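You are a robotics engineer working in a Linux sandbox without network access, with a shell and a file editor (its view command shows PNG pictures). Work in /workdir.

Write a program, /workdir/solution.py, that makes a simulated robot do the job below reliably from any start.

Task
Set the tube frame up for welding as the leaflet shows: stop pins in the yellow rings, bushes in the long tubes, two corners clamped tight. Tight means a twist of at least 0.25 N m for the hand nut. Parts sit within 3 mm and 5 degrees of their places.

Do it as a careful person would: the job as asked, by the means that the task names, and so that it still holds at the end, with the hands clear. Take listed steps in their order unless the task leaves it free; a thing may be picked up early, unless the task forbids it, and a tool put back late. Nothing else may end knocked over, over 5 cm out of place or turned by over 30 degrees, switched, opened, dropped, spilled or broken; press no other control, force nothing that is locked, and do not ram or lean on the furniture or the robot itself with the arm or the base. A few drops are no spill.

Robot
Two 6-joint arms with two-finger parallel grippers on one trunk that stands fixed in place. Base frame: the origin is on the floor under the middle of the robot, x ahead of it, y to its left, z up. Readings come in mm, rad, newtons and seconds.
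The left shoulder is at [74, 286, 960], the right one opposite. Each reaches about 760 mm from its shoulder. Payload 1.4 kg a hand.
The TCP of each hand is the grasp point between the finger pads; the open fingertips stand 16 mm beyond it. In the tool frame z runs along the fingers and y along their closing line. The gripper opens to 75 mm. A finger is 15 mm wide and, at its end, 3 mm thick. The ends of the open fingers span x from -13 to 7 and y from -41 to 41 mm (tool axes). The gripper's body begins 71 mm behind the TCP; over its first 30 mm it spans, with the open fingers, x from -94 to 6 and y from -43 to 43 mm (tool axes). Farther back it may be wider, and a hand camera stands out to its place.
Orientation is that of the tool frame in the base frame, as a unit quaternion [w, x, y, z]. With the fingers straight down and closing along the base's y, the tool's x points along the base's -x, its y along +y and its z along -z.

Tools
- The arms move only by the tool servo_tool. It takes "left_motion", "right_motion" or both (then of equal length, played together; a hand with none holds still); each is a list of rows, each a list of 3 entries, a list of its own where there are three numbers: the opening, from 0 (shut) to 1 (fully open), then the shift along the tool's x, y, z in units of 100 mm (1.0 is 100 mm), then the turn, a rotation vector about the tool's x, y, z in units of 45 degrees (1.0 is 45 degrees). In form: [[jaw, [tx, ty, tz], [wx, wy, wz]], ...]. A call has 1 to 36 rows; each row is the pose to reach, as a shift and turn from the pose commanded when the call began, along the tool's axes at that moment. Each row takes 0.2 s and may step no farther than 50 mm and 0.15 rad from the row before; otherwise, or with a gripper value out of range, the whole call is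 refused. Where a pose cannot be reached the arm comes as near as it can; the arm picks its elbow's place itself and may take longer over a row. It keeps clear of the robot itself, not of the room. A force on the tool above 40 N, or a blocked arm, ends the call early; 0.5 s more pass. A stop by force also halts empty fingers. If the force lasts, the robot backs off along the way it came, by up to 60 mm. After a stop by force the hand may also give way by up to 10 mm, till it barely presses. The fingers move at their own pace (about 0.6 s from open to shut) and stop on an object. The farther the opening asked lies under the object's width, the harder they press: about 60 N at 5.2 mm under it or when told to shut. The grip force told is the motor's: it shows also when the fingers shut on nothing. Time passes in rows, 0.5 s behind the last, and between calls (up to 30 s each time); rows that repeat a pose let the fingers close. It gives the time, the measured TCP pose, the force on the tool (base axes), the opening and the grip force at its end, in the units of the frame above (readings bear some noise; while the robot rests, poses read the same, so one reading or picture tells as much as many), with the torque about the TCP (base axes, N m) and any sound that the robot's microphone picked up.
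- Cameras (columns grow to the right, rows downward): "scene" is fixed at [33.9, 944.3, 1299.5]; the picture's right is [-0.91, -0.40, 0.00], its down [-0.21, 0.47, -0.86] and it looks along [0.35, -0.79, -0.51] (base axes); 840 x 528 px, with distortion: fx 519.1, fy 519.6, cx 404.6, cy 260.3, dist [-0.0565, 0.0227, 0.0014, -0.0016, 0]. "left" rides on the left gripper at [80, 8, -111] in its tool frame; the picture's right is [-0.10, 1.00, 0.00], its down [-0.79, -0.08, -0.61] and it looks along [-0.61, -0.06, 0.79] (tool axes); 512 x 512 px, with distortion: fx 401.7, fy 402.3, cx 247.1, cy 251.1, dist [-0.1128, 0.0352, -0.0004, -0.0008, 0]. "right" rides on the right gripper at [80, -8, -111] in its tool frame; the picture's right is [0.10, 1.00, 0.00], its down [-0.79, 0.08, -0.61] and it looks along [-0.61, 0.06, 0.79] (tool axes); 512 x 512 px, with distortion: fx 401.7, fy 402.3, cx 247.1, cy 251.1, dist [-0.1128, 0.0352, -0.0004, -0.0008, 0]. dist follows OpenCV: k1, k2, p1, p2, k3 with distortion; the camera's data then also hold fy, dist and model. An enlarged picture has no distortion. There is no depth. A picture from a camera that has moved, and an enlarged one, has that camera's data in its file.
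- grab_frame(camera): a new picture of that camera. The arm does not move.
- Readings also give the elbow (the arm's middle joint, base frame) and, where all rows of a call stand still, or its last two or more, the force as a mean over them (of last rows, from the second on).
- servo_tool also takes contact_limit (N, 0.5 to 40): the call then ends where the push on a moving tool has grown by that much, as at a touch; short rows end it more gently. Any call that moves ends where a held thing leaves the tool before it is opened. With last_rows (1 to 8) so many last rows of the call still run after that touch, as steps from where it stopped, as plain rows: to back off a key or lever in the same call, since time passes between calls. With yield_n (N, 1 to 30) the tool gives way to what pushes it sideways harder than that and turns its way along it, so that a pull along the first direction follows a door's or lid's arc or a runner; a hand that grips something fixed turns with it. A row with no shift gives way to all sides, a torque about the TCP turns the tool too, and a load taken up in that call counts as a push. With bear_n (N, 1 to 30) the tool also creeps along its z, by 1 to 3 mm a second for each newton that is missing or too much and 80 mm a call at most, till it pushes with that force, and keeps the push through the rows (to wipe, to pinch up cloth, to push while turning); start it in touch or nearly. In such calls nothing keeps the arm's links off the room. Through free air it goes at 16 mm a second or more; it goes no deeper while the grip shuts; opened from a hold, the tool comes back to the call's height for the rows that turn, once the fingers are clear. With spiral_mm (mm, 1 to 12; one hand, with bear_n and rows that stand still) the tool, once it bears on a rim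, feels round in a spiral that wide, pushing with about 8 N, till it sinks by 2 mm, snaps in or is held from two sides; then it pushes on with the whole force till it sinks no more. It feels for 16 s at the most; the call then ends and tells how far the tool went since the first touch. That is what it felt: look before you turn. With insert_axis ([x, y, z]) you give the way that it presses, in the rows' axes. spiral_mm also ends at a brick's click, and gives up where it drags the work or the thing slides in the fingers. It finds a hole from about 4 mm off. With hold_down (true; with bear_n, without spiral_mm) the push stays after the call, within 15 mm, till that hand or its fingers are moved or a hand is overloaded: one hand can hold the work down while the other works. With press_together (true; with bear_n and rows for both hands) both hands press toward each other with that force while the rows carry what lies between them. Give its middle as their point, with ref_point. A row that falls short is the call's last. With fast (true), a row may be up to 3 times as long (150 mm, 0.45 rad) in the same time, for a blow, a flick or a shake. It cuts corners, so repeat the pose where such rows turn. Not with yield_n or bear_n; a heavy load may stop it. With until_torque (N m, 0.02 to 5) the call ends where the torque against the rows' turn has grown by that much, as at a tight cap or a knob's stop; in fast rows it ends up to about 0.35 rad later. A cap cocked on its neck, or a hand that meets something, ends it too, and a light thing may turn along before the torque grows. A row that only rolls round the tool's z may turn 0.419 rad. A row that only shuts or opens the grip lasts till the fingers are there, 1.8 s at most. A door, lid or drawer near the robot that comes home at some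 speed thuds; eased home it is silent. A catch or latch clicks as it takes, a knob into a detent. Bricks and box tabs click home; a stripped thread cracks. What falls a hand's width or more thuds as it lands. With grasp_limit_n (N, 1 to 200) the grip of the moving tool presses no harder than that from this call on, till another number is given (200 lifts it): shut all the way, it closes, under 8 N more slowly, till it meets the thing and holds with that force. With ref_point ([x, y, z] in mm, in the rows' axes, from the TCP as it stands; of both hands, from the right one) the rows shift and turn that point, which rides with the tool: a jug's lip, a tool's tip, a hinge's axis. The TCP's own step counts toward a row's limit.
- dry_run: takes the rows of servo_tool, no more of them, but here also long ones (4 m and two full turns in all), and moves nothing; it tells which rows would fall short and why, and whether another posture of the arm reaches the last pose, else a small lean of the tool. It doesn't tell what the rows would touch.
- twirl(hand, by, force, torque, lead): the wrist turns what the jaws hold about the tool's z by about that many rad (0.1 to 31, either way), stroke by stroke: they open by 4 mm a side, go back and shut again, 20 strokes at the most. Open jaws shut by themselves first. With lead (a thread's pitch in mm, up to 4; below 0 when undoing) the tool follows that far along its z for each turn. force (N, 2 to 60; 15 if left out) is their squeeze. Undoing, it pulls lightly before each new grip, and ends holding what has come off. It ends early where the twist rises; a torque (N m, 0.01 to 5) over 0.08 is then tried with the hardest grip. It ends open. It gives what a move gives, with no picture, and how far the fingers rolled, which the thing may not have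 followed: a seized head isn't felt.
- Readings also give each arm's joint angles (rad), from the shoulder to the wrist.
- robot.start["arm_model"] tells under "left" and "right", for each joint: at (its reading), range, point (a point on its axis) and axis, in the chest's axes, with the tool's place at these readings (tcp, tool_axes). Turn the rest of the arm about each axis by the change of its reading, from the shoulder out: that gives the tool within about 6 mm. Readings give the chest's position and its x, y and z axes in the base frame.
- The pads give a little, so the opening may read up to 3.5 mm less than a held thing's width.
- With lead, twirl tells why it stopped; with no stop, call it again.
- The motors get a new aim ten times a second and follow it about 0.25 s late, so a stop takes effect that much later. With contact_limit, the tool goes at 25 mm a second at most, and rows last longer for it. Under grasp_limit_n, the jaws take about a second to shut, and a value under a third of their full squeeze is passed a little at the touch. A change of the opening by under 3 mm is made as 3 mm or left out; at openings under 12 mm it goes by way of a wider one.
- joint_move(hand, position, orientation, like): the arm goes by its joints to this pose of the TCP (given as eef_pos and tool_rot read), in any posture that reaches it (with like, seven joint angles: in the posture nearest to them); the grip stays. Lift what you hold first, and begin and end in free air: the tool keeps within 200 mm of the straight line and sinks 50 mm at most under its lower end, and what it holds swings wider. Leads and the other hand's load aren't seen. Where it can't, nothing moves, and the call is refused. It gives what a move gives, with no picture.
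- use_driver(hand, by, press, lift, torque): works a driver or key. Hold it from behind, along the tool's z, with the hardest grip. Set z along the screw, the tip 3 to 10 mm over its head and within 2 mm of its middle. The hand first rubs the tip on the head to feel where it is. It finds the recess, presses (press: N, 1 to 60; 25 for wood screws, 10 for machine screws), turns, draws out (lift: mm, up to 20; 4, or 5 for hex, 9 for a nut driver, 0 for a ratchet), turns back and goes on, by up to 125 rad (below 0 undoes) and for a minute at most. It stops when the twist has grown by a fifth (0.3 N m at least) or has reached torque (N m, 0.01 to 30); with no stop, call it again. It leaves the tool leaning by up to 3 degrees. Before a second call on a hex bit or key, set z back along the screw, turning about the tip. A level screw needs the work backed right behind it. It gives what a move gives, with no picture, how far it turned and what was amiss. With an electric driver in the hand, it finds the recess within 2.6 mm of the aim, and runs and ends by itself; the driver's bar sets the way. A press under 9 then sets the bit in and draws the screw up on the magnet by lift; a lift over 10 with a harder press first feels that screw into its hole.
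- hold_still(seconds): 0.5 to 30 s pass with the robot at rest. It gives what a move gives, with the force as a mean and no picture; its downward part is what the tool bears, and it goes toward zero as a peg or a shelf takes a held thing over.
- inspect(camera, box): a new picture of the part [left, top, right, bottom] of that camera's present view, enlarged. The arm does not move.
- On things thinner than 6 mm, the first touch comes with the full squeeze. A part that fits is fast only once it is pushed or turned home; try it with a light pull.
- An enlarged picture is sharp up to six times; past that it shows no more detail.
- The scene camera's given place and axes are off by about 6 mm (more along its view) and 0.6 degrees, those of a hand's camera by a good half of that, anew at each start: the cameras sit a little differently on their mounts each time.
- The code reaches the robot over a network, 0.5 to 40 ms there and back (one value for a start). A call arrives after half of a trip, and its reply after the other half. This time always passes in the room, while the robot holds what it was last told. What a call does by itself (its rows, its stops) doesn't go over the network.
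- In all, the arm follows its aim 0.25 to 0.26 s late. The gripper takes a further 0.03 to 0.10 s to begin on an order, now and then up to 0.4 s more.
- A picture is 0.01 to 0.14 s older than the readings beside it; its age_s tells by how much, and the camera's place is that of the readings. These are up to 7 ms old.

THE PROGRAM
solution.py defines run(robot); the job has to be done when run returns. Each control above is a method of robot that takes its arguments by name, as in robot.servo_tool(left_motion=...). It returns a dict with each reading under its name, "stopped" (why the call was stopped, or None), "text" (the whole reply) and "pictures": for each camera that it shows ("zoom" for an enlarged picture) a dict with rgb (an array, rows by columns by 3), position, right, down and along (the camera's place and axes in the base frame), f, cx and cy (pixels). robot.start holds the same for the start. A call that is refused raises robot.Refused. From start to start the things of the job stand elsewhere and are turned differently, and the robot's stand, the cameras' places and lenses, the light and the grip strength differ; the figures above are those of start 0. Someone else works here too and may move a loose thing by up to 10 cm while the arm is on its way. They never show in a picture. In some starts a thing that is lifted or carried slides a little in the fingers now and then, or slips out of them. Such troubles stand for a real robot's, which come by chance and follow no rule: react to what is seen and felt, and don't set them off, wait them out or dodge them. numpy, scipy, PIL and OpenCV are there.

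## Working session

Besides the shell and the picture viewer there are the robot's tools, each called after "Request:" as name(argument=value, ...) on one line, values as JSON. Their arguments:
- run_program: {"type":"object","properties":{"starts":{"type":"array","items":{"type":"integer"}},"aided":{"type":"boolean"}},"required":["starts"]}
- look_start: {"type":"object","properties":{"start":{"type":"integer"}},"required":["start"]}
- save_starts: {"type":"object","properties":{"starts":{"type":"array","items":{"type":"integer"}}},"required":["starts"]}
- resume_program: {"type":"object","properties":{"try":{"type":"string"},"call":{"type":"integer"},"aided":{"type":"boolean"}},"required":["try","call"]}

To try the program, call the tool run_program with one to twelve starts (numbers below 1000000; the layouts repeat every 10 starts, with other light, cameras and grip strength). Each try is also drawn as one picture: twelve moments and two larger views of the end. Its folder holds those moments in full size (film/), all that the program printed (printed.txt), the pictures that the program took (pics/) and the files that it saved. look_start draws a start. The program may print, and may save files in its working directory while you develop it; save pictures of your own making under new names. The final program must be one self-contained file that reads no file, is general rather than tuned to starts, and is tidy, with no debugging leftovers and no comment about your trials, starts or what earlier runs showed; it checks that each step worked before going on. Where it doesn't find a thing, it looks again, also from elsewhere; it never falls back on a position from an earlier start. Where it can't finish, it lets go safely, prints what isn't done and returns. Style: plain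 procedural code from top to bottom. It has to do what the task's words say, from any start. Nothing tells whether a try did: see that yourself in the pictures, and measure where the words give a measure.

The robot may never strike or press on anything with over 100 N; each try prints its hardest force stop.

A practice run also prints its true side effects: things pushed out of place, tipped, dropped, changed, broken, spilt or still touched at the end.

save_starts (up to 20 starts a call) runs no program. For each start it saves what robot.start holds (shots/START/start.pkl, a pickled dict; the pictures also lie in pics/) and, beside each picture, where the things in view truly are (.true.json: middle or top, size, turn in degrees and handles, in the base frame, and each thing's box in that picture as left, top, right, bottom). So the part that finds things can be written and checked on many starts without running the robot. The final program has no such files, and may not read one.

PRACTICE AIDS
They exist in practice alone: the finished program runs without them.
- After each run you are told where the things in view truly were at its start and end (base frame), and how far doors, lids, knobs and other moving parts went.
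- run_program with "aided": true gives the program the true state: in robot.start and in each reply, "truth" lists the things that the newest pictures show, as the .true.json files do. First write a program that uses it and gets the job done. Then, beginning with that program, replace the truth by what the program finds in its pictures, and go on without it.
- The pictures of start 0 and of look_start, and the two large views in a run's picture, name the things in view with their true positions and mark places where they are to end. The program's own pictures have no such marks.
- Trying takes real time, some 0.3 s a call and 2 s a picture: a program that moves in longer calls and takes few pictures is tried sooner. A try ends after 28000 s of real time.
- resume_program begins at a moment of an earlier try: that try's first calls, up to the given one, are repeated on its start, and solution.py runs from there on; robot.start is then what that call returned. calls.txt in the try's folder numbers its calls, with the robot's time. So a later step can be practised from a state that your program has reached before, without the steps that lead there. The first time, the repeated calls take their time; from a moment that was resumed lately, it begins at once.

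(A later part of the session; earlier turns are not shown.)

```bash
cd /workdir && cat src/p9*.py
```

```text
# ---------------------------------------------------------------- taking and setting parts

WEIGHTS = {'pin': 1.1, 'bush': 0.7, 'washer': 0.3, 'nut': 0.4, 'bar': 2.2, 'short tube': 2.8, 'long tube': 4.6}
# Where to aim, beside the best guess, in the tries to get a part in.
PECKS = [(0, 0), (0, 0), (1.4, 0), (-1.4, 0), (0, 1.5), (0, -1.5), (0, 0), (2.6, 0), (-2.6, 0), (0, 0)]


def hover(hand, tool, points, least):
    """Joint angles above the tool pose, clear of everything. The wrist stands a little off, so that it has to
    move on the way down and cannot stick beside its aim."""
    heights = widen(height_map(STATE['things'], [STATE[hand]['held']]), 18)
    q = joints_for(hand, shift(max(least, overlap(heights, tool, points, 16)) * Z) @ tool)
    return q + np.where(q >= joints_for(hand, tool), 1, -1) * [0, 0, 0, 0, 1.7 * DEG, 1.7 * DEG]


def as_arm_sees(view):
    """Takes poses found in the view into the frame in which the arm's model places the tool."""
    return true_tool(view['hand'], view['q'], view['drive']) @ mount(view['hand']) @ inverse(view['camera'])


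def in_reach(hand, tool):
    q = joints_for(hand, tool)
    return abs(within_range(q) - q).max() < 1e-6


def sight_part(hand, thing):
    """Look at a part from close by. Gives what takes its former pose to the present one, as the arm sees it."""
    view, former = look(hand), thing['T']
    score, T = spot_again(view, thing)
    say('seen', thing['kind'], score, step_of(inverse(former) @ T)[3:] / DEG, T[:3, 3] - former[:3, 3])  # DBG
    if score < 0.5:
        raise RuntimeError(f"a {thing['kind']} is not where it should be")
    thing['T'] = shift((former[2, 3] - T[2, 3]) * Z) @ T
    return as_arm_sees(view) @ T @ inverse(former)


def centred(kind, grip):
    """The part's pose in the tool's frame once the fingers have squared it between them."""
    across = Y * np.sign(grip[1, 1]) if SHAPES[kind]['period'] else unit(grip[1, :3] * [1, 1, 0])
    grip = turn(np.cross(grip[:3, :3] @ across, Y)) @ grip
    grip[1, 3] = 0
    return grip


def bear(hand, sign):
    """Let the command lead by what the held part's weight will bend the joints (sign 1), or no longer (-1)."""
    arm = STATE[hand]
    weight = sign * WEIGHTS[arm['held']['kind']] * Z
    arm['leads'] = arm['leads'] + pressing(hand, [arm['read']], arm['grip'][:3, 3], weight) - arm['read']


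def take(move):
    """Look at the part once more, grasp it and lift it."""
    hand, thing, kind, gap = move['hand'], move['thing'], move['thing']['kind'], move['gaps'][0]
    arm, width, tool = STATE[hand], GRIPS[kind][0], move['taken'] @ move['grasp']
    travel(hand, hover(hand, tool, np.vstack([BODY, finger_points(width + 2 * gap, 0)]), 40), width + 2 * gap)
    taken = sight_part(hand, thing) @ move['taken']
    tool = taken @ move['grasp']
    if not in_reach(hand, tool):
        raise RuntimeError(f'a {kind} is out of reach for this grasp')
    approach(hand, shift(27 * Z) @ tool, PAD, (gap / 3, 4), span_of(kind) / 2)
    glide(hand, [tool])
    if gap_to(hand, tool, PAD)[2] < -8:
        raise RuntimeError(f'the fingers did not get down beside a {kind}')
    trim(hand, tool, PAD, (1.6, 1), span_of(kind))
    set_jaw(hand, 0)
    say('closed', arm['width'], off(hand, tool))  # DBG
    if not -4.5 < arm['width'] - width < 2:
        raise RuntimeError(f'the fingers did not close on a {kind}')
    arm.update(held=thing, grip=centred(kind, inverse(tool_now(hand)) @ taken))
    thing['placed'] = False
    bear(hand, 1)
    rise(hand, 40)


def feel_grip(hand, view):
    """Correct the held part's pose in the hand by the view. That it has slid or turned between the pads is believed
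    only if that fits much better."""
    arm = STATE[hand]
    kind, tool = arm['held']['kind'], view['camera'] @ inverse(mount(hand))
    T, frame, heights = tool @ arm['grip'], tool @ shift(PAD), height_map(STATE['things'], [arm['held']])
    spread = np.array([1, 0.25, 1, 0.002, 0.02 if span_of(kind) else 0.004, 0.003])
    fits = [(0, refine([view], kind, T, frame, spread, heights))]
    for drop, pitch in itertools.product((0, 4, 8), (0, -0.1, 0.1) if span_of(kind) else (0,)):
        slid = shift(-drop * Z) @ frame @ spin(Y, pitch) @ inverse(frame) @ T
        fits.append((0.15, refine([view], kind, slid, frame, [2, 0.25, 2, 0.002, 0.04, 0.003], heights, (8, 5, 3, 2))))
    score, fit = max([(0.5, T)] + [(match(view, kind, one, heights)[0] - malus, one) for malus, one in fits],
                     key=lambda found: found[0])
    say('grip', match(view, kind, T, heights)[0], score, step_of(inverse(frame) @ fit @ inverse(T) @ frame)[[0, 1, 2, 4]] / [1, 1, 1, DEG])  # DBG
    arm['grip'] = inverse(tool) @ fit


def foot_of(kind):
    return -SHAPES[kind]['rests'][0][1] * Z


def placed(kind):
    return [thing for thing in STATE['things'] if thing['kind'] == kind and thing['placed']]


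def depth_of(kind, move):
    """How far the part slides into, onto or between something until it rests at its place."""
    if 'shank' in SHAPES[kind]:
        return SHAPES[kind]['shank'] * (move['place'][2, 2] > 0.9)
    if 'tube' in kind:
        return 25 * move['final'] * (kind == 'short tube' or bool(placed('short tube')))
    return (STUD_TOP - move['place'][2, 3] - foot_of(kind)[2]) * move['final']


def dip(hand, tool, foot, span, push=np.zeros(3)):
    """Aim the foot of the held part from just above its place in the tool pose, and let it down by the shoulder
    alone, so that the other joints keep the aim. push is a force to the side that comes first."""
    arm, above = STATE[hand], 5 + span / 12
    learn_leads(hand, glide(hand, [shift((above + 2) * Z) @ tool], 0.3, foot), 0.4, 0.2)
    swing = levers(hand, arm['read'], foot)[:, 1]
    trim(hand, shift(above * swing / swing[2]) @ tool, foot, (0.7, 3), span, swing / swing[2])
    before = off(hand, tool, foot)  # DBG
    down = (gap_to(hand, tool, foot)[2] - 8) / swing[2] + arm['leads'][0, 1] - arm['command'][1] + arm['read'][1]
    aside = pressing(hand, [arm['command']], foot, push)[0] - arm['command']
    shares = [(0.5, 0), (1, 0), (1, 0)] * bool(push.any()) + [(1, share) for share in (0.3, 0.5, 0.7, 0.85, 1)]
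    play(hand, arm['command'] + np.array(shares) @ [aside, down * np.eye(6)[1]])
    say('  dip', before[:3], off(hand, tool, foot), (arm['command'] - arm['read']) / DEG)  # DBG


def seat(hand, tool, foot, depth):
    """Push the held part down towards its place for as long as it follows. Gives how far above that it stays."""
    for _ in range(4):
        above = -gap_to(hand, tool, foot)[2]
        if above < 2:
            break
        glide(hand, [shift(-min(above + 2.5, 10 if above > depth - 5 else 30) * Z) @ tool_now(hand)], 0.25, foot)
        say('  pushed', off(hand, tool, foot), (STATE[hand]['command'] - STATE[hand]['read']) / DEG)  # DBG
        if -gap_to(hand, tool, foot)[2] > above - 3:
            break
    gap = gap_to(hand, tool, foot)
    return -gap[2] if length(gap[:2]) < 9 else np.inf


def circling(hand, middle, tool, angle):
    """Joint angles that take the tool by the angle round the vertical through middle."""
    share = np.linspace(0, 1, int(abs(angle) / DEG / 3) + 3)
    return joints_for(hand, shift(middle) @ spin(Z, share * angle) @ shift(-middle) @ tool)


def start_thread(hand):
    """Press the held nut on the stud on which it rests and turn it. True if it then stands a light pull."""
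    arm, tool = STATE[hand], tool_now(hand)
    middle = (tool @ arm['grip'])[:3, 3]
    free = np.isfinite(strain(hand, shift(middle) @ spin(Z, np.arange(36) * 10 * DEG) @ shift(-middle) @ tool))
    angle = -np.clip(strokes_from(free)[0], 60, 170) * DEG
    steer(hand, pressing(hand, circling(hand, middle, tool, angle), arm['grip'][:3, 3], -4 * Z), 0.6)
    tool = tool_now(hand)
    say('  started', angle / DEG, (tool @ arm['grip'])[:3, 3] - middle, (arm['command'] - arm['read']) / DEG, arm['torque'])  # DBG
    glide(hand, [shift(13 * Z) @ tool])
    say('  pulled', off(hand, tool), (arm['command'] - arm['read']) / DEG)  # DBG
    return tool_now(hand)[2, 3] < tool[2, 3] + 6


def insert(hand, left, seen, depth):
    """Slide the held part into its hole, onto its stud or between its neighbours. After each miss a picture tells
    how to aim better. left is its pose in the end, seen takes that into the arm's frame."""
    arm, kind = STATE[hand], STATE[hand]['held']['kind']
    mouth = shift(depth * Z) @ left
    target, aim = carry(mouth, [foot_of(kind)])[0], seen @ mouth
    ahead = unit((target - arm_base(hand, arm['errors'])[:3, 3]) * [1, 1, 0])
    for attempt, peck in enumerate(PECKS):
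        foot = carry(arm['grip'], [foot_of(kind)])[0]
        tool = shift(peck[0] * ahead + peck[1] * np.cross(Z, ahead)) @ aim @ inverse(arm['grip'])
        if not in_reach(hand, tool):
            break
        dip(hand, tool, foot, span_of(kind) / 2)
        if kind != 'nut' and seat(hand, shift(-depth * Z) @ tool, foot, depth) < (5 if 'tube' in kind else depth - 10):
            return
        view = look(hand)
        feel_grip(hand, view)
        felt = carry(tool_now(hand) @ arm['grip'], [foot_of(kind)])[0]
        shown = carry(view['camera'] @ inverse(mount(hand)) @ arm['grip'], [foot_of(kind)])[0]
        ray = unit(view['camera'][:3, 3] - shown)
        too_low = np.clip(np.clip(shown[2], target[2] - 2.5, target[2]) - shown[2], -3, 3)
        miss = (shown - target + too_low * ray * ray[2] / (0.24 + ray[2] ** 2)) * [1, 1, 0]
        news = np.clip(felt - miss - carry(aim, [foot_of(kind)])[0], [-3.5, -3.5, -0.5], 3.5)
        say('  MISS', attempt, miss[:2], shown[2] - target[2], 'news', news)  # DBG
        if kind == 'nut' and length(miss) < 2 + 0.4 * attempt and start_thread(hand):
            return
        aim = shift(0.65 * news) @ aim
        rise(hand, np.clip(target[2] - shown[2], 0, depth) + 14)
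    raise RuntimeError(f'a {kind} would not go in')


def lay(hand, move, tool):
    """Set the held part down. A long tube comes down between studs and pins, and leans on the pins before it lands."""
    arm, kind = STATE[hand], STATE[hand]['held']['kind']
    foot, outward = carry(arm['grip'], [foot_of(kind)])[0], move['place'][:3, 1] * move['final']
    tool = shift(-2.5 * outward) @ tool
    if move['final']:
        for height, tolerance in ((68, 2.5), (31, 1.5)):
            approach(hand, shift(height * Z - outward) @ tool, foot, (tolerance, 4), span_of(kind))
    dip(hand, tool, foot, span_of(kind) * (1 if move['final'] else 0.5), 2.4 * outward)
    if seat(hand, tool, foot, 0) > 12:
        raise RuntimeError(f'a {kind} did not come down at its place')


def between_mitres(place):
    """How far from its place a tube goes in best: a little outward, and midway between the tubes at its ends."""
    ends = [(np.sign(tube['T'][:3, 3] @ place[:3, 0]), tube) for tube in placed('long tube') + placed('short tube')
            if abs(tube['T'][:3, 1] @ place[:3, 1]) < 0.5]
    room = sum(side * (tube['T'][:3, 3] @ (side * place[:3, 0] - place[:3, 1])) for side, tube in ends) / 2
    return 1.4 * place[:3, 1] + np.clip(room, -1.5, 1.5) * place[:3, 0] * (len(ends) == 2)


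def let_go(hand, opening):
    arm = STATE[hand]
    if span_of(arm['held']['kind']) or arm['held']['kind'] == 'nut':
        relax(hand)
    bear(hand, -1)
    arm['held'] = None
    set_jaw(hand, opening)
    rise(hand, 45)


def put(move):
    """Bring the held part to its place, let it go and see that it is there."""
    hand = move['hand']
    arm = STATE[hand]
    thing, kind = arm['held'], arm['held']['kind']
    depth = depth_of(kind, move)
    left = shift(between_mitres(move['place'])) @ move['left'] if depth and 'tube' in kind else move['left']
    travel(hand, hover(hand, left @ inverse(arm['grip']), hand_points(hand), depth + 25))
    view = look(hand)
    feel_grip(hand, view)
    if depth:
        insert(hand, left, as_arm_sees(view), depth)
    else:
        lay(hand, move, as_arm_sees(view) @ left @ inverse(arm['grip']))
    thing['T'] = move['place'].copy()
    if kind == 'nut':
        thing['T'][:3, :3] = spin(Z, yaw_of(tool_now(hand) @ arm['grip']))[:3, :3]
    let_go(hand, GRIPS[kind][0] + 2 * move['gaps'][1])
    score, T = spot_again(look(hand), thing)
    say('PUT', kind, score, step_of(inverse(thing['T']) @ T)[3:] / DEG, T[:3, 3] - thing['T'][:3, 3])  # DBG
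    if score < 0.45:
        raise RuntimeError(f'a {kind} is not where it was left')
    if not depth or span_of(kind):
        thing['T'] = shift((thing['T'][2, 3] - T[2, 3]) * Z) @ T
    thing.update(placed=move['final'], checked=False)


def drag(plan):
    """Press the shut fingertips on the part and draw it along."""
    hand, thing, point = plan['hand'], plan['thing'], plan['point']
    press = 3 + 1.4 * WEIGHTS[thing['kind']]
    travel(hand, hover(hand, plan['stroke'][0], np.vstack([BODY, finger_points(0, 0)]), 35), 0)
    moved = sight_part(hand, thing)
    stroke = shift(gap_between(moved @ plan['stroke'][0], plan['stroke'][0], point)) @ plan['stroke']
    approach(hand, shift(9 * Z) @ stroke[0], point, (1.5, 3))
    glide(hand, [shift(-3 * Z) @ stroke[0]], 0.2, point)
    say('  touch', off(hand, stroke[0], point), (STATE[hand]['command'] - STATE[hand]['read']) / DEG)  # DBG
    path = joints_for(hand, np.concatenate([line(start, end) for start, end in zip(stroke, stroke[1:])]))
    steer(hand, np.vstack([pressing(hand, path[:1], point, -press * Z),
                           pressing(hand, path, point, press * (0.3 * unit(plan['way']) - Z))]), 0.15)
    say('  drawn', gap_to(hand, stroke[-1], point), (STATE[hand]['command'] - STATE[hand]['read']) / DEG)  # DBG
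    relax(hand)
    rise(hand, 45)
    thing['T'] = shift(0.7 * plan['way']) @ thing['T']
    review(thing, 110)
    say('  DRAGGED', *[np.r_[t['T'][:3, 3], yaw_of(t['T']) / DEG, t['T'][:3, 2]] for t in STATE['things'][-1:] + [dict(T=plan['end'])]])  # DBG


# ---------------------------------------------------------------- screwing the nuts down

def plan_strokes(nut):
    """The hand and grasp that turn the nut best, and the yaws of the nut between which they can."""
    grasps, plans = grasps_of('nut')[0], []
    tools = (shift(nut['T'][:3, 3]) @ spin(Z, np.arange(36) * 10 * DEG))[:, None] @ grasps
    roomy = room_for(tools.reshape(-1, 4, 4), GRIPS['nut'][0] + 6, surroundings([nut])).reshape(36, -1) < 2
    for hand in SIDE:
        free = roomy & (np.maximum(strain(hand, tools), strain(hand, shift(45 * Z) @ tools)) < 1.2)
        strokes = (strokes_from(free) - 10) // 60 * 60
        worth = strokes + 100 * grasps[:, 2, 2] ** 2 - 10 * STATE[hand]['parked'] - 5 * strain(hand, tools).clip(0, 9)
        first, grasp = np.unravel_index(worth.argmax(), worth.shape)
        plans.append((worth.max(), hand, grasps[grasp], first * 10 * DEG, (first * 10 - 5 - strokes[first, grasp]) * DEG))
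    return max(plans, key=lambda plan: plan[0])[1:]


def sight_nut(hand, nut):
    """Measure the nut's height and turn on its stud."""
    view, heights = look(hand), height_map(STATE['things'], [nut])
    guesses = [shift(rise * Z) @ nut['T'] @ spin(Z, yaw * DEG) for rise in (0, -4, 4) for yaw in range(0, 60, 15)]
    fits = [refine([view], 'nut', T, shift(T[:3, 3]), [0.3, 0.3, 3, 1e-4, 1e-4, 0.15], heights) for T in guesses]
    score, fit = max(((match(view, 'nut', T, heights)[0], T) for T in fits), key=lambda found: found[0])
    say('NUT', hand, score, fit[:3, 3], nut['T'][2, 3], (yaw_of(fit) - yaw_of(nut['T'])) / DEG % 60)  # DBG
    if score < 0.5:
        raise RuntimeError('a nut is not on its stud')
    nut['T'] = shift([*nut['T'][:2, 3], fit[2, 3]]) @ spin(Z, yaw_of(fit))
    return as_arm_sees(view)


def twist_borne(hand, middle):
    """Twist on by a few degrees and give the twist that the nut then bears, in N m."""
    arm, tool, twist = STATE[hand], tool_now(hand), 0
    for degrees in (4, 7, 10):
        if twist < 0.6:
            steer(hand, circling(hand, middle, tool, -degrees * DEG)[-1:])
            twist = arm['torque'][2]
            say('  twist', degrees, step_of(tool_now(hand) @ inverse(tool))[5] / DEG, (arm['command'] - arm['read']) / DEG, arm['torque'])  # DBG
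    relax(hand)
    arm['lost'] = False
    return twist


def screw_down(nut):
    """Look at the nut, then turn it stroke by stroke for two turns or until it is tight."""
    hand, grasp, first, last = plan_strokes(nut)
    arm, opening, tight = STATE[hand], GRIPS['nut'][0] + 22, False
    STATE['task'] = dict(hand=hand, thing=nut)
    travel(hand, hover(hand, shift(nut['T'][:3, 3]) @ spin(Z, (first + last) / 2) @ grasp, BODY, 45), opening)
    seen = sight_nut(hand, nut)
    yaw = first - (first - yaw_of(nut['T'])) % (60 * DEG)
    tool = seen @ shift(nut['T'][:3, 3]) @ spin(Z, yaw) @ grasp
    glide(hand, [shift(32 * Z) @ tool, tool], 0.5)
    for strokes_left in range(int(4 * np.pi / (first - last)), -1, -1):
        middle = carry(seen, [nut['T'][:3, 3]])[0]
        trim(hand, tool, PAD, (2, 2), 20)
        set_jaw(hand, 0)
        if abs(arm['width'] - GRIPS['nut'][0]) > 6:
            raise RuntimeError('the fingers did not close on a nut')
        before = yaw_of(tool_now(hand) @ inverse(grasp))
        steer(hand, circling(hand, middle, tool, last - yaw), until_torque=0.6)
        say('  stroke', arm['width'], (yaw - last) / DEG, arm['lost'], arm['torque'], (tool_now(hand) @ inverse(grasp))[:3, 3] - middle)  # DBG
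        tight = arm['lost'] and twist_borne(hand, middle) > 0.5
        turned = (before - yaw_of(tool_now(hand) @ inverse(grasp)) + 1) % (2 * np.pi) - 1
        nut['T'] = shift([0, 0, -PITCH * turned / 2 / np.pi]) @ nut['T'] @ spin(Z, -turned)
        set_jaw(hand, opening)
        if tight or not strokes_left:
            break
        back = first + 3 * DEG - (first + 3 * DEG - yaw_of(nut['T'])) % (60 * DEG)
        tool = seen @ shift(nut['T'][:3, 3]) @ spin(Z, back) @ grasp
        steer(hand, circling(hand, middle, tool, yaw - turned - back)[::-1])
        yaw = back
    rise(hand, 45)
    if tight:
        sight_nut(hand, nut)
        if nut['T'][2, 3] > NUT_HOME + 2:
            raise RuntimeError('a nut jams above its washer')
        nut['tight'] = True


# ---------------------------------------------------------------- the job

ORDER = ('pin', 'long tube', 'short tube', 'bush', 'bar', 'washer', 'nut')
NUT_HOME = 63.0


def goals_of(kind):
    if kind == 'pin':
        return [shift(hole + 1.5 * Z) for hole in GRID[RINGED]]
    if kind == 'long tube':
        return [spin(Z, angle) @ shift([0, 75, 12.5]) for angle in (np.pi / 2, -np.pi / 2)]
    if kind == 'short tube':
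        return [spin(Z, angle) @ shift([0, 125, 12.5]) for angle in (0, np.pi)]
    if kind == 'bush':
        return [shift(tube['T'][:3, 3] * [1, 1, 0] + 21 * Z) for tube in placed('long tube')]
    return [shift(stud + {'bar': 32, 'washer': 43.5, 'nut': 72}[kind] * Z) @ spin(Z, np.pi / 4) for stud in STUDS]


def open_goals(kind):
    return [goal for goal in goals_of(kind) if all(length((thing['T'] - goal)[:2, 3]) > 20 for thing in placed(kind))]


def misplacement(thing):
    """How far the part is from its nearest goal, and by how many degrees it is turned against that."""
    goal = min(goals_of(thing['kind']), key=lambda goal: length((thing['T'] - goal)[:3, 3]), default=shift(999 * Z))
    period = SHAPES[thing['kind']]['period'] if span_of(thing['kind']) else 1e-6
    turned = ((yaw_of(thing['T']) - yaw_of(goal)) / DEG + period / 2) % period - period / 2
    return length((thing['T'] - goal)[:3, 3]), abs(turned) + np.arccos(min(thing['T'][2, 2], 1)) / DEG


def inspect(kind):
    """Measure the tubes and bars on the plate from above. The worst one that sits badly has to be set again, unless
    something lies on it by now; the demands ease with each such round."""
    things = placed('long tube') + placed('short tube') + placed('bar')
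    spots = np.vstack([carry(thing['T'], np.outer([-2, 0, 2], span_of(thing['kind']) * X) + 12 * Z) for thing in things])
    views, worst = look_over(spots, 3, 260), (1, None)
    for thing in things:
        name, heights = thing['kind'], height_map(STATE['things'], [thing])
        score, T = locate(views, name, [(0, thing['T'])], 6, heights)
        T = refine(views, name, T, shift(T[:3, 3]), doubt_of(name, T, 1.5, 0.1), heights)
        thing.update(T=T if score > 0.4 else thing['T'], checked=True)
        away, turned = misplacement(thing)
        say('INSPECT', name, score, T[:3, 3], yaw_of(T) / DEG, away, turned)  # DBG
        allowed = min((1.5 if kind == 'long tube' else 2.2) + 0.2 * STATE['rounds'][kind], 2.8)
        badness = max(away / allowed, turned * span_of(name) * 2 * DEG / allowed if 'tube' in name else turned / 4)
        if badness > worst[0] and (name == 'bar') == (kind == 'bar') and STATE['rounds'][kind] < 7:
            worst = badness, thing
    STATE['rounds'][kind] += 1
    if worst[1]:
        worst[1]['placed'] = False


def set_one(kind):
    """Make one move towards the open goals of this kind: set a part, shift it to a handier place, or seek one.
    Parts that lie on the plate go first, as they may be in the way."""
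    loose = [thing for thing in STATE['things'] if thing['kind'] == kind and not thing['placed']]
    loose = [thing for thing in loose if (abs(thing['T'][:2, 3]) < [128, 178]).all()] or loose
    checkpoint(kind)  # DBG
    for thorough in (False, True):
        moves = [move for thing in loose for move in [plan_move(thing, open_goals(kind), thorough)] if move]
        move = min(moves, key=lambda move: move['cost'], default=dict(cost=np.inf, take=np.inf))
        if move['cost'] < 3.5:
            break
    drags = [plan_drag(thing) for thing in loose] if move['take'] > 4.5 else []
    drags = [plan for plan in drags if plan and plan['cost'] < move['take']]
    if drags:
        STATE['task'] = plan = min(drags, key=lambda plan: plan['cost'])
        STATE['setbacks'] += 1
        say('DRAG', kind, plan['thing']['T'][:3, 3], plan['thing']['T'][:3, 2], plan['hand'], plan['cost'], plan['ease'], plan['along'], plan['way'], np.degrees(np.arccos(-plan['stroke'][[0, -1], 2, 2])))  # DBG
        drag(plan)
    elif moves:
        STATE['task'] = move
        say('MOVE', kind, move['thing']['T'][:3, 3], move['place'][:2, 3], describe(move))  # DBG
        take(move)
        put(move)
        STATE['setbacks'] = 0 if move['final'] else STATE['setbacks']
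    else:
        STATE['setbacks'] += 4
        say('SEARCH', kind, [thing['T'][:3, 3] for thing in loose])  # DBG
        for thing in loose:
            forget(thing)
        search([kind], look_over(table_spots(36), 12))
        mark_found(kind)


def mark_found(kind):
    """A part that is found at its goal counts as placed."""
    for thing in STATE['things']:
        if thing['kind'] == kind and not thing['placed'] and max(misplacement(thing)) < 5:
            thing.update(placed=True, checked=False)


def recover():
    """Get the hand clear after a mishap. A part that it still holds goes back to where it came from; any other is
    sought round the place where it was last."""
    task = STATE['task']
    if not task:
        for hand in SIDE:
            if STATE[hand]['lost']:
                jump(hand, joints_for(hand, shift(30 * Z) @ tool_now(hand)))
        return
    hand, thing = task['hand'], task['thing']
    arm = STATE[hand]
    if arm['held'] and arm['width'] > 10 and not task.get('returning'):
        task['returning'] = True
        rise(hand, 40)
        put(dict(task, place=thing['T'], left=task['taken'], final=False, gaps=task['gaps'][::-1]))
        return
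    if arm['held']:
        thing['T'] = shift(tool_now(hand)[:3, 3])
        let_go(hand, arm['width'] + 10)
    else:
        set_jaw(hand, max(arm['jaw'], arm['width'] + 10))
        rise(hand, 45)
    if not thing['placed']:
        review(thing, 150)
        mark_found(thing['kind'])


def next_step():
    """Do the next thing that the leaflet's order asks for. False once nothing is left."""
    if 'table' not in STATE:
        take_stock()
        return True
    for kind in ORDER:
        if len(placed(kind)) < PARTS[kind]:
            set_one(kind)
            return True
        if span_of(kind) and not all(thing['checked'] for thing in placed(kind)):
            inspect(kind)
            return True
    for nut in placed('nut'):
        if not nut.get('tight'):
            checkpoint('nut')  # DBG
            screw_down(nut)
            return True
    return False


def report():
    for kind in ORDER:
        if len(placed(kind)) < PARTS[kind]:
            print(f'Not done: {PARTS[kind] - len(placed(kind))} of {PARTS[kind]} of the kind {kind} are not set.')
        for thing in placed(kind):
            if span_of(kind) and (misplacement(thing)[0] > 3 or misplacement(thing)[1] > 5):
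                print(f'Not done: a {kind} sits {misplacement(thing)[0]:.1f} mm off its place.')
            if kind == 'nut' and not thing.get('tight'):
                print('Not done: a nut is not tight.')


def work():
    troubled = False
    for step in itertools.count():
        try:
            if troubled:
                recover()
            STATE['task'], troubled = None, False
            if STATE['setbacks'] > 11 or step > 130 or not next_step():
                for hand in SIDE:
                    park(hand)
                return
        except (RuntimeError, STATE['robot'].Refused) as mishap:
            say('MISHAP', mishap)  # DBG
            STATE['setbacks'], troubled = STATE['setbacks'] + 1, True
            if STATE['setbacks'] > 18:
                print(f'Giving up: {mishap}.')
                return


def run(robot):
    STATE.clear()
    STATE.update(robot=robot, things=[], eyes=[np.zeros(3)], task=None, setbacks=0, rounds=dict.fromkeys(ORDER, 0),
                 dice=np.random.default_rng(0))
    for hand in SIDE:
        STATE[hand] = dict(name=hand, jaw=75, held=None, parked=True, lost=False, leads=np.outer([1, -1], FRICTION_LAG))
    note(robot.start)
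    work()
    report()
```

```bash
cd /workdir && cat src/p3*.py src/p4*.py
```

```text
# ---------------------------------------------------------------- pictures

FINE = np.float32(64)


def make_view(hand, picture, q, drive, width):
    """A picture without distortion, with the camera's pose and the mask of what the hand itself hides."""
    rgb = picture['rgb'].astype(np.float32)
    K = np.array([[picture['f'], 0, picture['cx']], [0, picture.get('fy', picture['f']), picture['cy']], [0, 0, 1]])
    free = np.ones(rgb.shape[:2], np.uint8)
    if 'dist' in picture:
        wider = K + [[0, 0, 24], [0, 0, 24], [0, 0, 0]]
        maps = cv2.initUndistortRectifyMap(K, np.array(picture['dist']), None, wider, (560, 560), cv2.CV_32FC1)
        rgb = cv2.remap(rgb, *maps, cv2.INTER_CUBIC, borderMode=cv2.BORDER_REPLICATE)
        free, K = cv2.remap(free, *maps, cv2.INTER_NEAREST), wider
    rgb = cv2.GaussianBlur(rgb, (0, 0), 0.7)
    grain = np.median(length(rgb[40:-43:3, 40:-40:3] - rgb[43:-40:3, 40:-40:3])) / 3 ** 0.5
    view = dict(hand=hand, rgb=np.uint16(rgb.clip(0) * FINE), grain=grain, K=K, q=q, drive=drive, width=width, frame=free)
    place_view(view)
    return view


def place_view(view):
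    hand = view['hand']
    view['camera'] = true_tool(hand, view['q'], view['drive']) @ mount(hand)
    hidden = 1 - view['frame']
    for solid in finger_solids(view['width']) + [box((-95, 8), (-65, 65), (-80, -68))]:
        corners = pixels(view, solid, mount(hand))
        cv2.fillConvexPoly(hidden, cv2.convexHull(np.round(corners).astype(np.int32)), 1)
    grow = 2 * round(view['K'][0, 0] / 130) + 1
    view['free'] = 1 - cv2.dilate(hidden, np.ones((grow, grow), np.uint8), borderValue=1)


def pixels(view, points, camera=None):
    camera = view['camera'] if camera is None else camera
    seen = (points - camera[:3, 3]) @ camera[:3, :3] @ view['K'].T
    return seen[..., :2] / np.maximum(seen[..., 2:], 5)


def on_plane(view, uv, z, camera=None):
    camera = view['camera'] if camera is None else camera
    rays = np.c_[uv, np.ones(len(uv))] @ inverse(view['K']).T @ camera[:3, :3].T
    return camera[:3, 3] + rays * (z - camera[2, 3]) / np.minimum(rays[:, 2:], -1e-3)


def sample(image, uv, mode=cv2.INTER_LINEAR):
    if not uv.size:
        return np.zeros(uv.shape[:-1] + image.shape[2:])
    flat = np.clip(uv, -9, 9999).astype(np.float32).reshape(-1, uv.shape[-2], 2)
    return cv2.remap(image, flat, None, mode).reshape(uv.shape[:-1] + image.shape[2:])


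def colours_at(view, uv, mode=cv2.INTER_LINEAR):
    return sample(view['rgb'], uv, mode) / FINE


def visible(view, uv):
    return sample(view['free'], uv, cv2.INTER_NEAREST) > 0


def steepest(falls, offsets, liking=1.0):
    """Where each row of falls peaks, between its samples, and how high."""
    best = (falls * liking)[..., 1:-1].argmax(-1)[..., None] + 1
    before, peak, after = (np.take_along_axis(falls, best + k, -1)[..., 0] for k in (-1, 0, 1))
    between = np.clip(0.5 * (after - before) / np.maximum(2 * peak - before - after, 1e-6), -0.5, 0.5)
    return offsets[best[..., 0]] + between * (offsets[1] - offsets[0]), peak


# ---------------------------------------------------------------- the plate, and the arms' errors from it

def dark_spots(view):
    """Middles of round dark spots, and whether yellow surrounds each."""
    rgb = view['rgb'] / FINE
    grey = rgb @ BRIGHT
    ground = cv2.morphologyEx(grey, cv2.MORPH_CLOSE, np.ones((51, 51), np.uint8))
    yellow = rgb[..., :2].min(2) - rgb[..., 2] > 0.35 * rgb.max(2) + 10
    spots = []
    for border in cv2.findContours(((grey < 0.6 * ground) & ~yellow).astype(np.uint8), cv2.RETR_LIST,
                                   cv2.CHAIN_APPROX_NONE)[0]:
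        area = cv2.contourArea(border)
        if not 50 < area < 4000 or not view['free'][border[:, 0, 1], border[:, 0, 0]].all():
            continue
        (u, v), (wide, high), angle = cv2.fitEllipse(border)
        if abs(area / (np.pi * wide * high / 4) - 1) < 0.08 and min(wide, high) > 0.25 * max(wide, high):
            around = cv2.ellipse2Poly((int(u), int(v)), (int(wide * .7), int(high * .7)), int(angle), 0, 360, 20)
            around = around.clip(0, len(grey) - 1)
            if not yellow[int(v), int(u)]:
                spots.append((u, v, yellow[around[:, 1], around[:, 0]].mean() > 0.5))
    spots = np.array(spots).reshape(-1, 3)
    return spots[:, :2], spots[:, 2] > 0


def camera_from(view, uv, points, camera, spread):
    """The camera pose that shows the points at uv, and the weight of that finding, about the tool's point."""
    tool = camera @ inverse(mount(view['hand']))
    scale = spread * np.array([1, 1, 1, 0.004, 0.004, 0.004])

    def moved(step):
        return tool @ pose_of(step * scale) @ mount(view['hand'])

    found = least_squares(lambda step: np.r_[(pixels(view, points, moved(step)) - uv).ravel() / 0.25, step],
                          np.zeros(6), loss='soft_l1', f_scale=2)
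    return moved(found.x), inverse(found.jac.T @ found.jac) * np.outer(scale, scale)


def match_holes(view):
    """The camera's pose from the plate's holes and rings when the arm's errors are still unknown."""
    uv, ringed = dark_spots(view)
    if ringed.sum() < 2 or len(uv) < 10:
        return None
    spots = on_plane(view, uv, 0)
    steps = (spots[:, None] - spots).reshape(-1, 3)
    steps = steps[abs(length(steps) - 50) < 9]
    if len(steps) < 10:
        return None
    yaw = np.angle(np.exp(4j * np.arctan2(steps[:, 1], steps[:, 0])).sum()) / 4
    camera = spin(Z, -yaw) @ view['camera']
    camera[2, 3] *= 50 / np.median(length(steps))

    def misses(spots):
        return length(spots[..., None, :] - GRID) + 50 * (ringed[:, None] != RINGED)

    spots = on_plane(view, uv, 0, camera)
    slides = (GRID[RINGED] - spots[ringed, None]).reshape(-1, 3)
    scores = np.maximum(0, 1 - (misses(spots + slides[:, None]).min(2) / 15) ** 2) @ (1 + 2 * ringed)
    camera = shift(slides[np.argmax(scores - length(slides) / 30)]) @ camera
    for tolerance in (14, 8, 4, 2):
        miss = misses(on_plane(view, uv, 0, camera))
        good = miss.min(1) < tolerance
        if good.sum() < 9:
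            return None
        camera = camera_from(view, uv[good], GRID[miss.argmin(1)[good]], camera, 30)[0]
    return camera if (good & ringed).sum() >= 2 else None


def measure_holes(view, camera, reach):
    """The exact middles in the picture of the holes and rings that show whole, and which they are."""
    offsets = np.arange(-reach, reach + 0.01, 0.2)
    rim = circle(1, 0)
    radii = np.where(RINGED, 15.5, 8.0)[:, None, None, None] + offsets[:, None]
    uv = pixels(view, GRID[:, None, None] + rim[:, None] * radii, camera)
    colours = colours_at(view, uv, cv2.INTER_CUBIC)
    profiles = np.where(RINGED[:, None, None], colours @ [.5, .5, -1], -colours @ BRIGHT)
    found, slope = steepest(-np.gradient(profiles, offsets, axis=-1), offsets)
    usable = visible(view, uv).all(2) & (slope > 3)
    basis = np.c_[rim[:, :2], np.ones(len(rim))]
    holes, middles = [], []
    for hole in np.flatnonzero(usable.mean(1) > 0.75):
        weight = usable[hole] * 1.0
        for _ in range(6):
            fit = np.linalg.lstsq(basis * weight[:, None], found[hole] * weight, rcond=None)[0]
            miss = found[hole] - basis @ fit
            weight = usable[hole] / np.sqrt(1 + (miss / 0.2) ** 2)
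        if (usable[hole] & (abs(miss) < 0.4)).mean() > 0.75 and abs(fit[2]) < 0.5:
            holes.append(hole)
            middles.append(GRID[hole] + [fit[0], fit[1], 0])
    return pixels(view, np.reshape(middles, (-1, 3)), camera), GRID[holes]


def sight_plate(view, camera, spread):
    """Set the view's camera by the plate's holes. Gives that as evidence on the arm's errors, or None."""
    guess = camera
    for reach in (3.5, 1.6):
        uv, holes = measure_holes(view, camera, reach)
        if len(holes) < 3:
            return None
        camera, doubt = camera_from(view, uv, holes, guess, 3)
    if np.median(length(pixels(view, holes, camera) - uv)) > 0.6:
        return None
    view['camera'] = camera_from(view, uv, holes, guess, spread)[0]
    doubt = doubt + np.diag([0.3, 0.3, 0.2, 0.0012, 0.0012, 0.0012]) ** 2
    return view['q'], view['drive'], camera, inverse(np.linalg.cholesky(doubt))


def calibrate(hand):
    arm = STATE[hand]
    q, drive, cameras, weights = (np.array(column) for column in zip(*arm['sightings']))
    torques = weight_torques(q)

    def misses(scaled):
        errors = ERROR_MEAN + scaled.reshape(6, 6) * ERROR_SPREAD
        tools = arm_base(hand, errors) @ chain(q + joint_errors(errors, torques, drive))[-1]
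        steps = step_of(inverse(tools) @ cameras @ inverse(MOUNT[hand] @ pose_of(errors[4])))
        return np.r_[(weights @ steps[..., None]).ravel(), scaled]

    start = (arm['errors'] - ERROR_MEAN) / np.maximum(ERROR_SPREAD, 1e-9)
    found = least_squares(misses, start.ravel(), loss='soft_l1', f_scale=2.5, ftol=1e-4)
    arm['errors'] = ERROR_MEAN + found.x.reshape(6, 6) * ERROR_SPREAD
    return np.median(abs(found.fun[:-36]))


def rough_plate(views):
    """The plate's middle from the yellow rings in the views, good to a few centimetres."""
    rings = [on_plane(view, uv[ringed], 0) for view in views for uv, ringed in [dark_spots(view)]]
    rings = np.vstack(rings)
    if len(rings) < 4:
        return None
    middles = (rings[:, None] - GRID[RINGED]).reshape(-1, 3)
    miss = length(rings[:, None] - GRID[RINGED] - middles[:, None, None]).min(2)
    return middles[np.maximum(0, 1 - (miss / 40) ** 2).sum(1).argmax()]


def learn_errors(hand, views):
    sightings = STATE[hand]['sightings']
    for view in sorted(views, key=lambda view: -dark_spots(view)[1].sum()):
        place_view(view)
        camera = match_holes(view)
        sighting = None if camera is None and not sightings else sight_plate(
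            view, view['camera'] if camera is None else camera, 3)
        if sighting:
            sightings.append(sighting)
            calibrate(hand)
    for view in views:
        place_view(view)
    return len(sightings) >= 5 and calibrate(hand) < 1.5


# ---------------------------------------------------------------- heights of the scene

CORNER, CELLS = np.array([-450.0, -800.0]), (1600, 950)


def part(kind, T, **more):
    return dict(kind=kind, T=T, placed=False, **more)


def solids_of(thing):
    return [carry(thing['T'], solid) for solid in SHAPES[thing['kind']]['solids']]


def raise_to(heights, solid):
    corners = np.round((solid[:, :2] - CORNER) * 16).astype(np.int32)
    cv2.fillConvexPoly(heights, cv2.convexHull(corners), float(solid[:, 2].max()), shift=4)


def height_map(things, without=()):
    """The height of whatever stands at each square millimetre."""
    solids = [box((-127.5, 127.5), (-177.5, 177.5), (0,))] + [circle(5, STUD_TOP) + stud for stud in STUDS]
    solids.append(carry(STATE['floor'], box((-200, 172), (-400, 400), (842,))))
    for thing in things:
        if not any(thing is other for other in without):
            solids += solids_of(thing) + [carry(thing['T'], extra) for extra in SHAPES[thing['kind']].get('extras', [])]
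    heights = np.full(CELLS, TABLE, np.float32)
    for solid in sorted(solids, key=lambda solid: solid[:, 2].max()):
        raise_to(heights, solid)
    return heights


def height_at(heights, points):
    cells = (points[..., :2] - CORNER + 0.5).astype(int)
    return heights[cells[..., 1].clip(0, CELLS[0] - 1), cells[..., 0].clip(0, CELLS[1] - 1)]


# ---------------------------------------------------------------- finding parts by their outlines

def spread_along(view, loop, spacing):
    """Points at even steps in the picture round a closed loop, and the way the loop runs at each."""
    loop = np.vstack([loop, loop[:1]])
    runs = np.diff(pixels(view, loop), axis=0)
    ends = np.r_[0, np.cumsum(length(runs) + 1e-6)]
    at = np.linspace(0, ends[-1], int(np.clip(ends[-1] / spacing, 10, 160)), endpoint=False) + 0.01
    points = np.stack([np.interp(at, ends, column) for column in loop.T], 1)
    runs = runs[np.searchsorted(ends, at).clip(1, len(runs)) - 1]
    return points, np.stack([runs[:, 1], -runs[:, 0]], 1) / (length(runs)[:, None] + 1e-9)


def outline(view, kind, T, heights=None):
    """Points on the part's edges as the view shows them, their outward normals and the tint that falls there."""
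    shape = SHAPES[kind]
    spacing = max(2.5, view['K'][0, 0] * 2.0 / length(T[:3, 3] - view['camera'][:3, 3]))
    found = []
    solids = [carry(T, solid) for solid in shape.get('seen', shape['solids'])]
    flats = [pixels(view, solid).astype(np.float32) for solid in solids]
    orders = [cv2.convexHull(flat, returnPoints=False)[:, 0] for flat in flats]
    for index, (solid, order) in enumerate(zip(solids, orders)):
        points, normals = spread_along(view, solid[order], spacing)
        beside, keep = pixels(view, points) + normals, np.ones(len(points), bool)
        for other in range(len(solids)):
            if other != index:
                corners = flats[other][orders[other]]
                runs, to = np.roll(corners, -1, 0) - corners, beside[:, None] - corners
                keep &= (runs[:, 0] * to[..., 1] - runs[:, 1] * to[..., 0] < 0).any(1)
        found.append((points[keep], normals[keep], np.tile(shape['tint'], (keep.sum(), 1))))
    for loop, normal in shape['faces']:
        towards = view['camera'][:3, 3] - carry(T, loop).mean(0)
        if towards @ T[:3, :3] @ normal > 0.1 * length(towards):
            points, normals = spread_along(view, carry(T, loop), spacing)
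            found.append((points, -normals, np.tile(BRIGHT * shape['tint'].any(), (len(points), 1))))
    points, normals, tints = (np.vstack(column) for column in zip(*found))
    keep = visible(view, pixels(view, points)) & ((points - view['camera'][:3, 3]) @ view['camera'][:3, 2] > 30)
    if heights is not None:
        towards = view['camera'][:3, 3] - points
        sight = points[:, None] + (towards / length(towards)[:, None])[:, None] * np.arange(2, 80, 3)[:, None]
        keep &= (sight[..., 2] > height_at(heights, sight) - 0.5).all(1)
    return points[keep], normals[keep], tints[keep], keep.mean()


def fall(steps, tints):
    """Colour steps as drops of their tints; where the tint is nil, a step of any kind counts."""
    return np.where(tints.any(-1), (steps * tints).sum(-1), length(steps) / 3 ** 0.5)


def contrast(view, uv, normals, tints, gap):
    """How clear an edge of the right kind and direction lies at each point: about 1 for a clear one."""
    inner, outer = colours_at(view, uv - gap * normals), colours_at(view, uv + gap * normals)
    drop, light = fall(inner - outer, tints), (inner + outer) @ BRIGHT / 2
    if tints.any():
        return np.clip(drop / (0.26 * light + 3), -0.5, 1)
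    runs = gap * normals[:, ::-1] * [1, -1]
    along = fall(colours_at(view, uv - runs) - colours_at(view, uv + runs), tints)
    return np.clip((1.15 * drop ** 2 - 1.8 * along ** 2) / (drop ** 2 + (view['grain'] + 0.01 * light + 0.1) ** 2), -0.4, 1.1)


def match(view, kind, T, heights=None):
    """The share of the outline that lies on sharp edges in the view, and the share of it that the view can show."""
    points, normals, tints, shown = outline(view, kind, T, heights)
    if len(points) < 8:
        return 0.0, 0.0
    return float(np.mean(contrast(view, pixels(view, points), normals, tints, 1.3))), shown


def edge_misses(view, kind, T, nudges, reach, heights):
    """Per outline point: how it moves with each nudge of the part, how far off the nearest edge lies within the
    reach, and the weight of that."""
    points, normals, tints, _ = outline(view, kind, T, heights)
    if len(points) < 8:
        return np.zeros((0, len(nudges) + 2))
    uv, offsets = pixels(view, points), np.linspace(-reach, reach, 21)
    colours = colours_at(view, uv[:, None] + normals[:, None] * offsets[:, None], cv2.INTER_CUBIC)
    falls = fall(-np.gradient(colours, offsets, axis=1), tints[:, None])
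    miss, slope = steepest(falls, offsets, 1 - 0.5 * (offsets / reach) ** 2)
    trust = np.clip(slope / (0.05 * colours.mean((1, 2)) + 1), 0, 1) ** 2 * min(1, 30 / len(points)) / 0.1
    return np.c_[((pixels(view, carry(nudges, points)) - uv) * normals).sum(-1).T, miss, trust]


def refine(views, kind, T, frame, spread, heights=None, reaches=(5, 3, 2, 2)):
    """Fit the outline to the edges. spread gives the doubt of T along and about the axes of frame."""
    spread, step, start = np.array(spread, float), np.zeros(6), inverse(frame) @ T
    for reach in reaches:
        nudges = frame @ pose_of((step + 0.01 * np.eye(6)) * spread) @ start @ inverse(T)
        rows = np.vstack([edge_misses(view, kind, T, nudges, reach, heights) for view in views])
        effect, miss, trust, change = rows[:, :6] / 0.01, rows[:, 6], rows[:, 7], np.zeros(6)
        for scale in np.array([1, 0.5, 0.3, 0.2, 0.2]) * reach:
            weight = trust / (1 + ((miss - effect @ change) / scale) ** 2) ** 2
            change = np.linalg.solve((effect.T * weight) @ effect + np.eye(6), effect.T @ (weight * miss) - step)
        step = step + change
        T = frame @ pose_of(step * spread) @ start
    return T
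```

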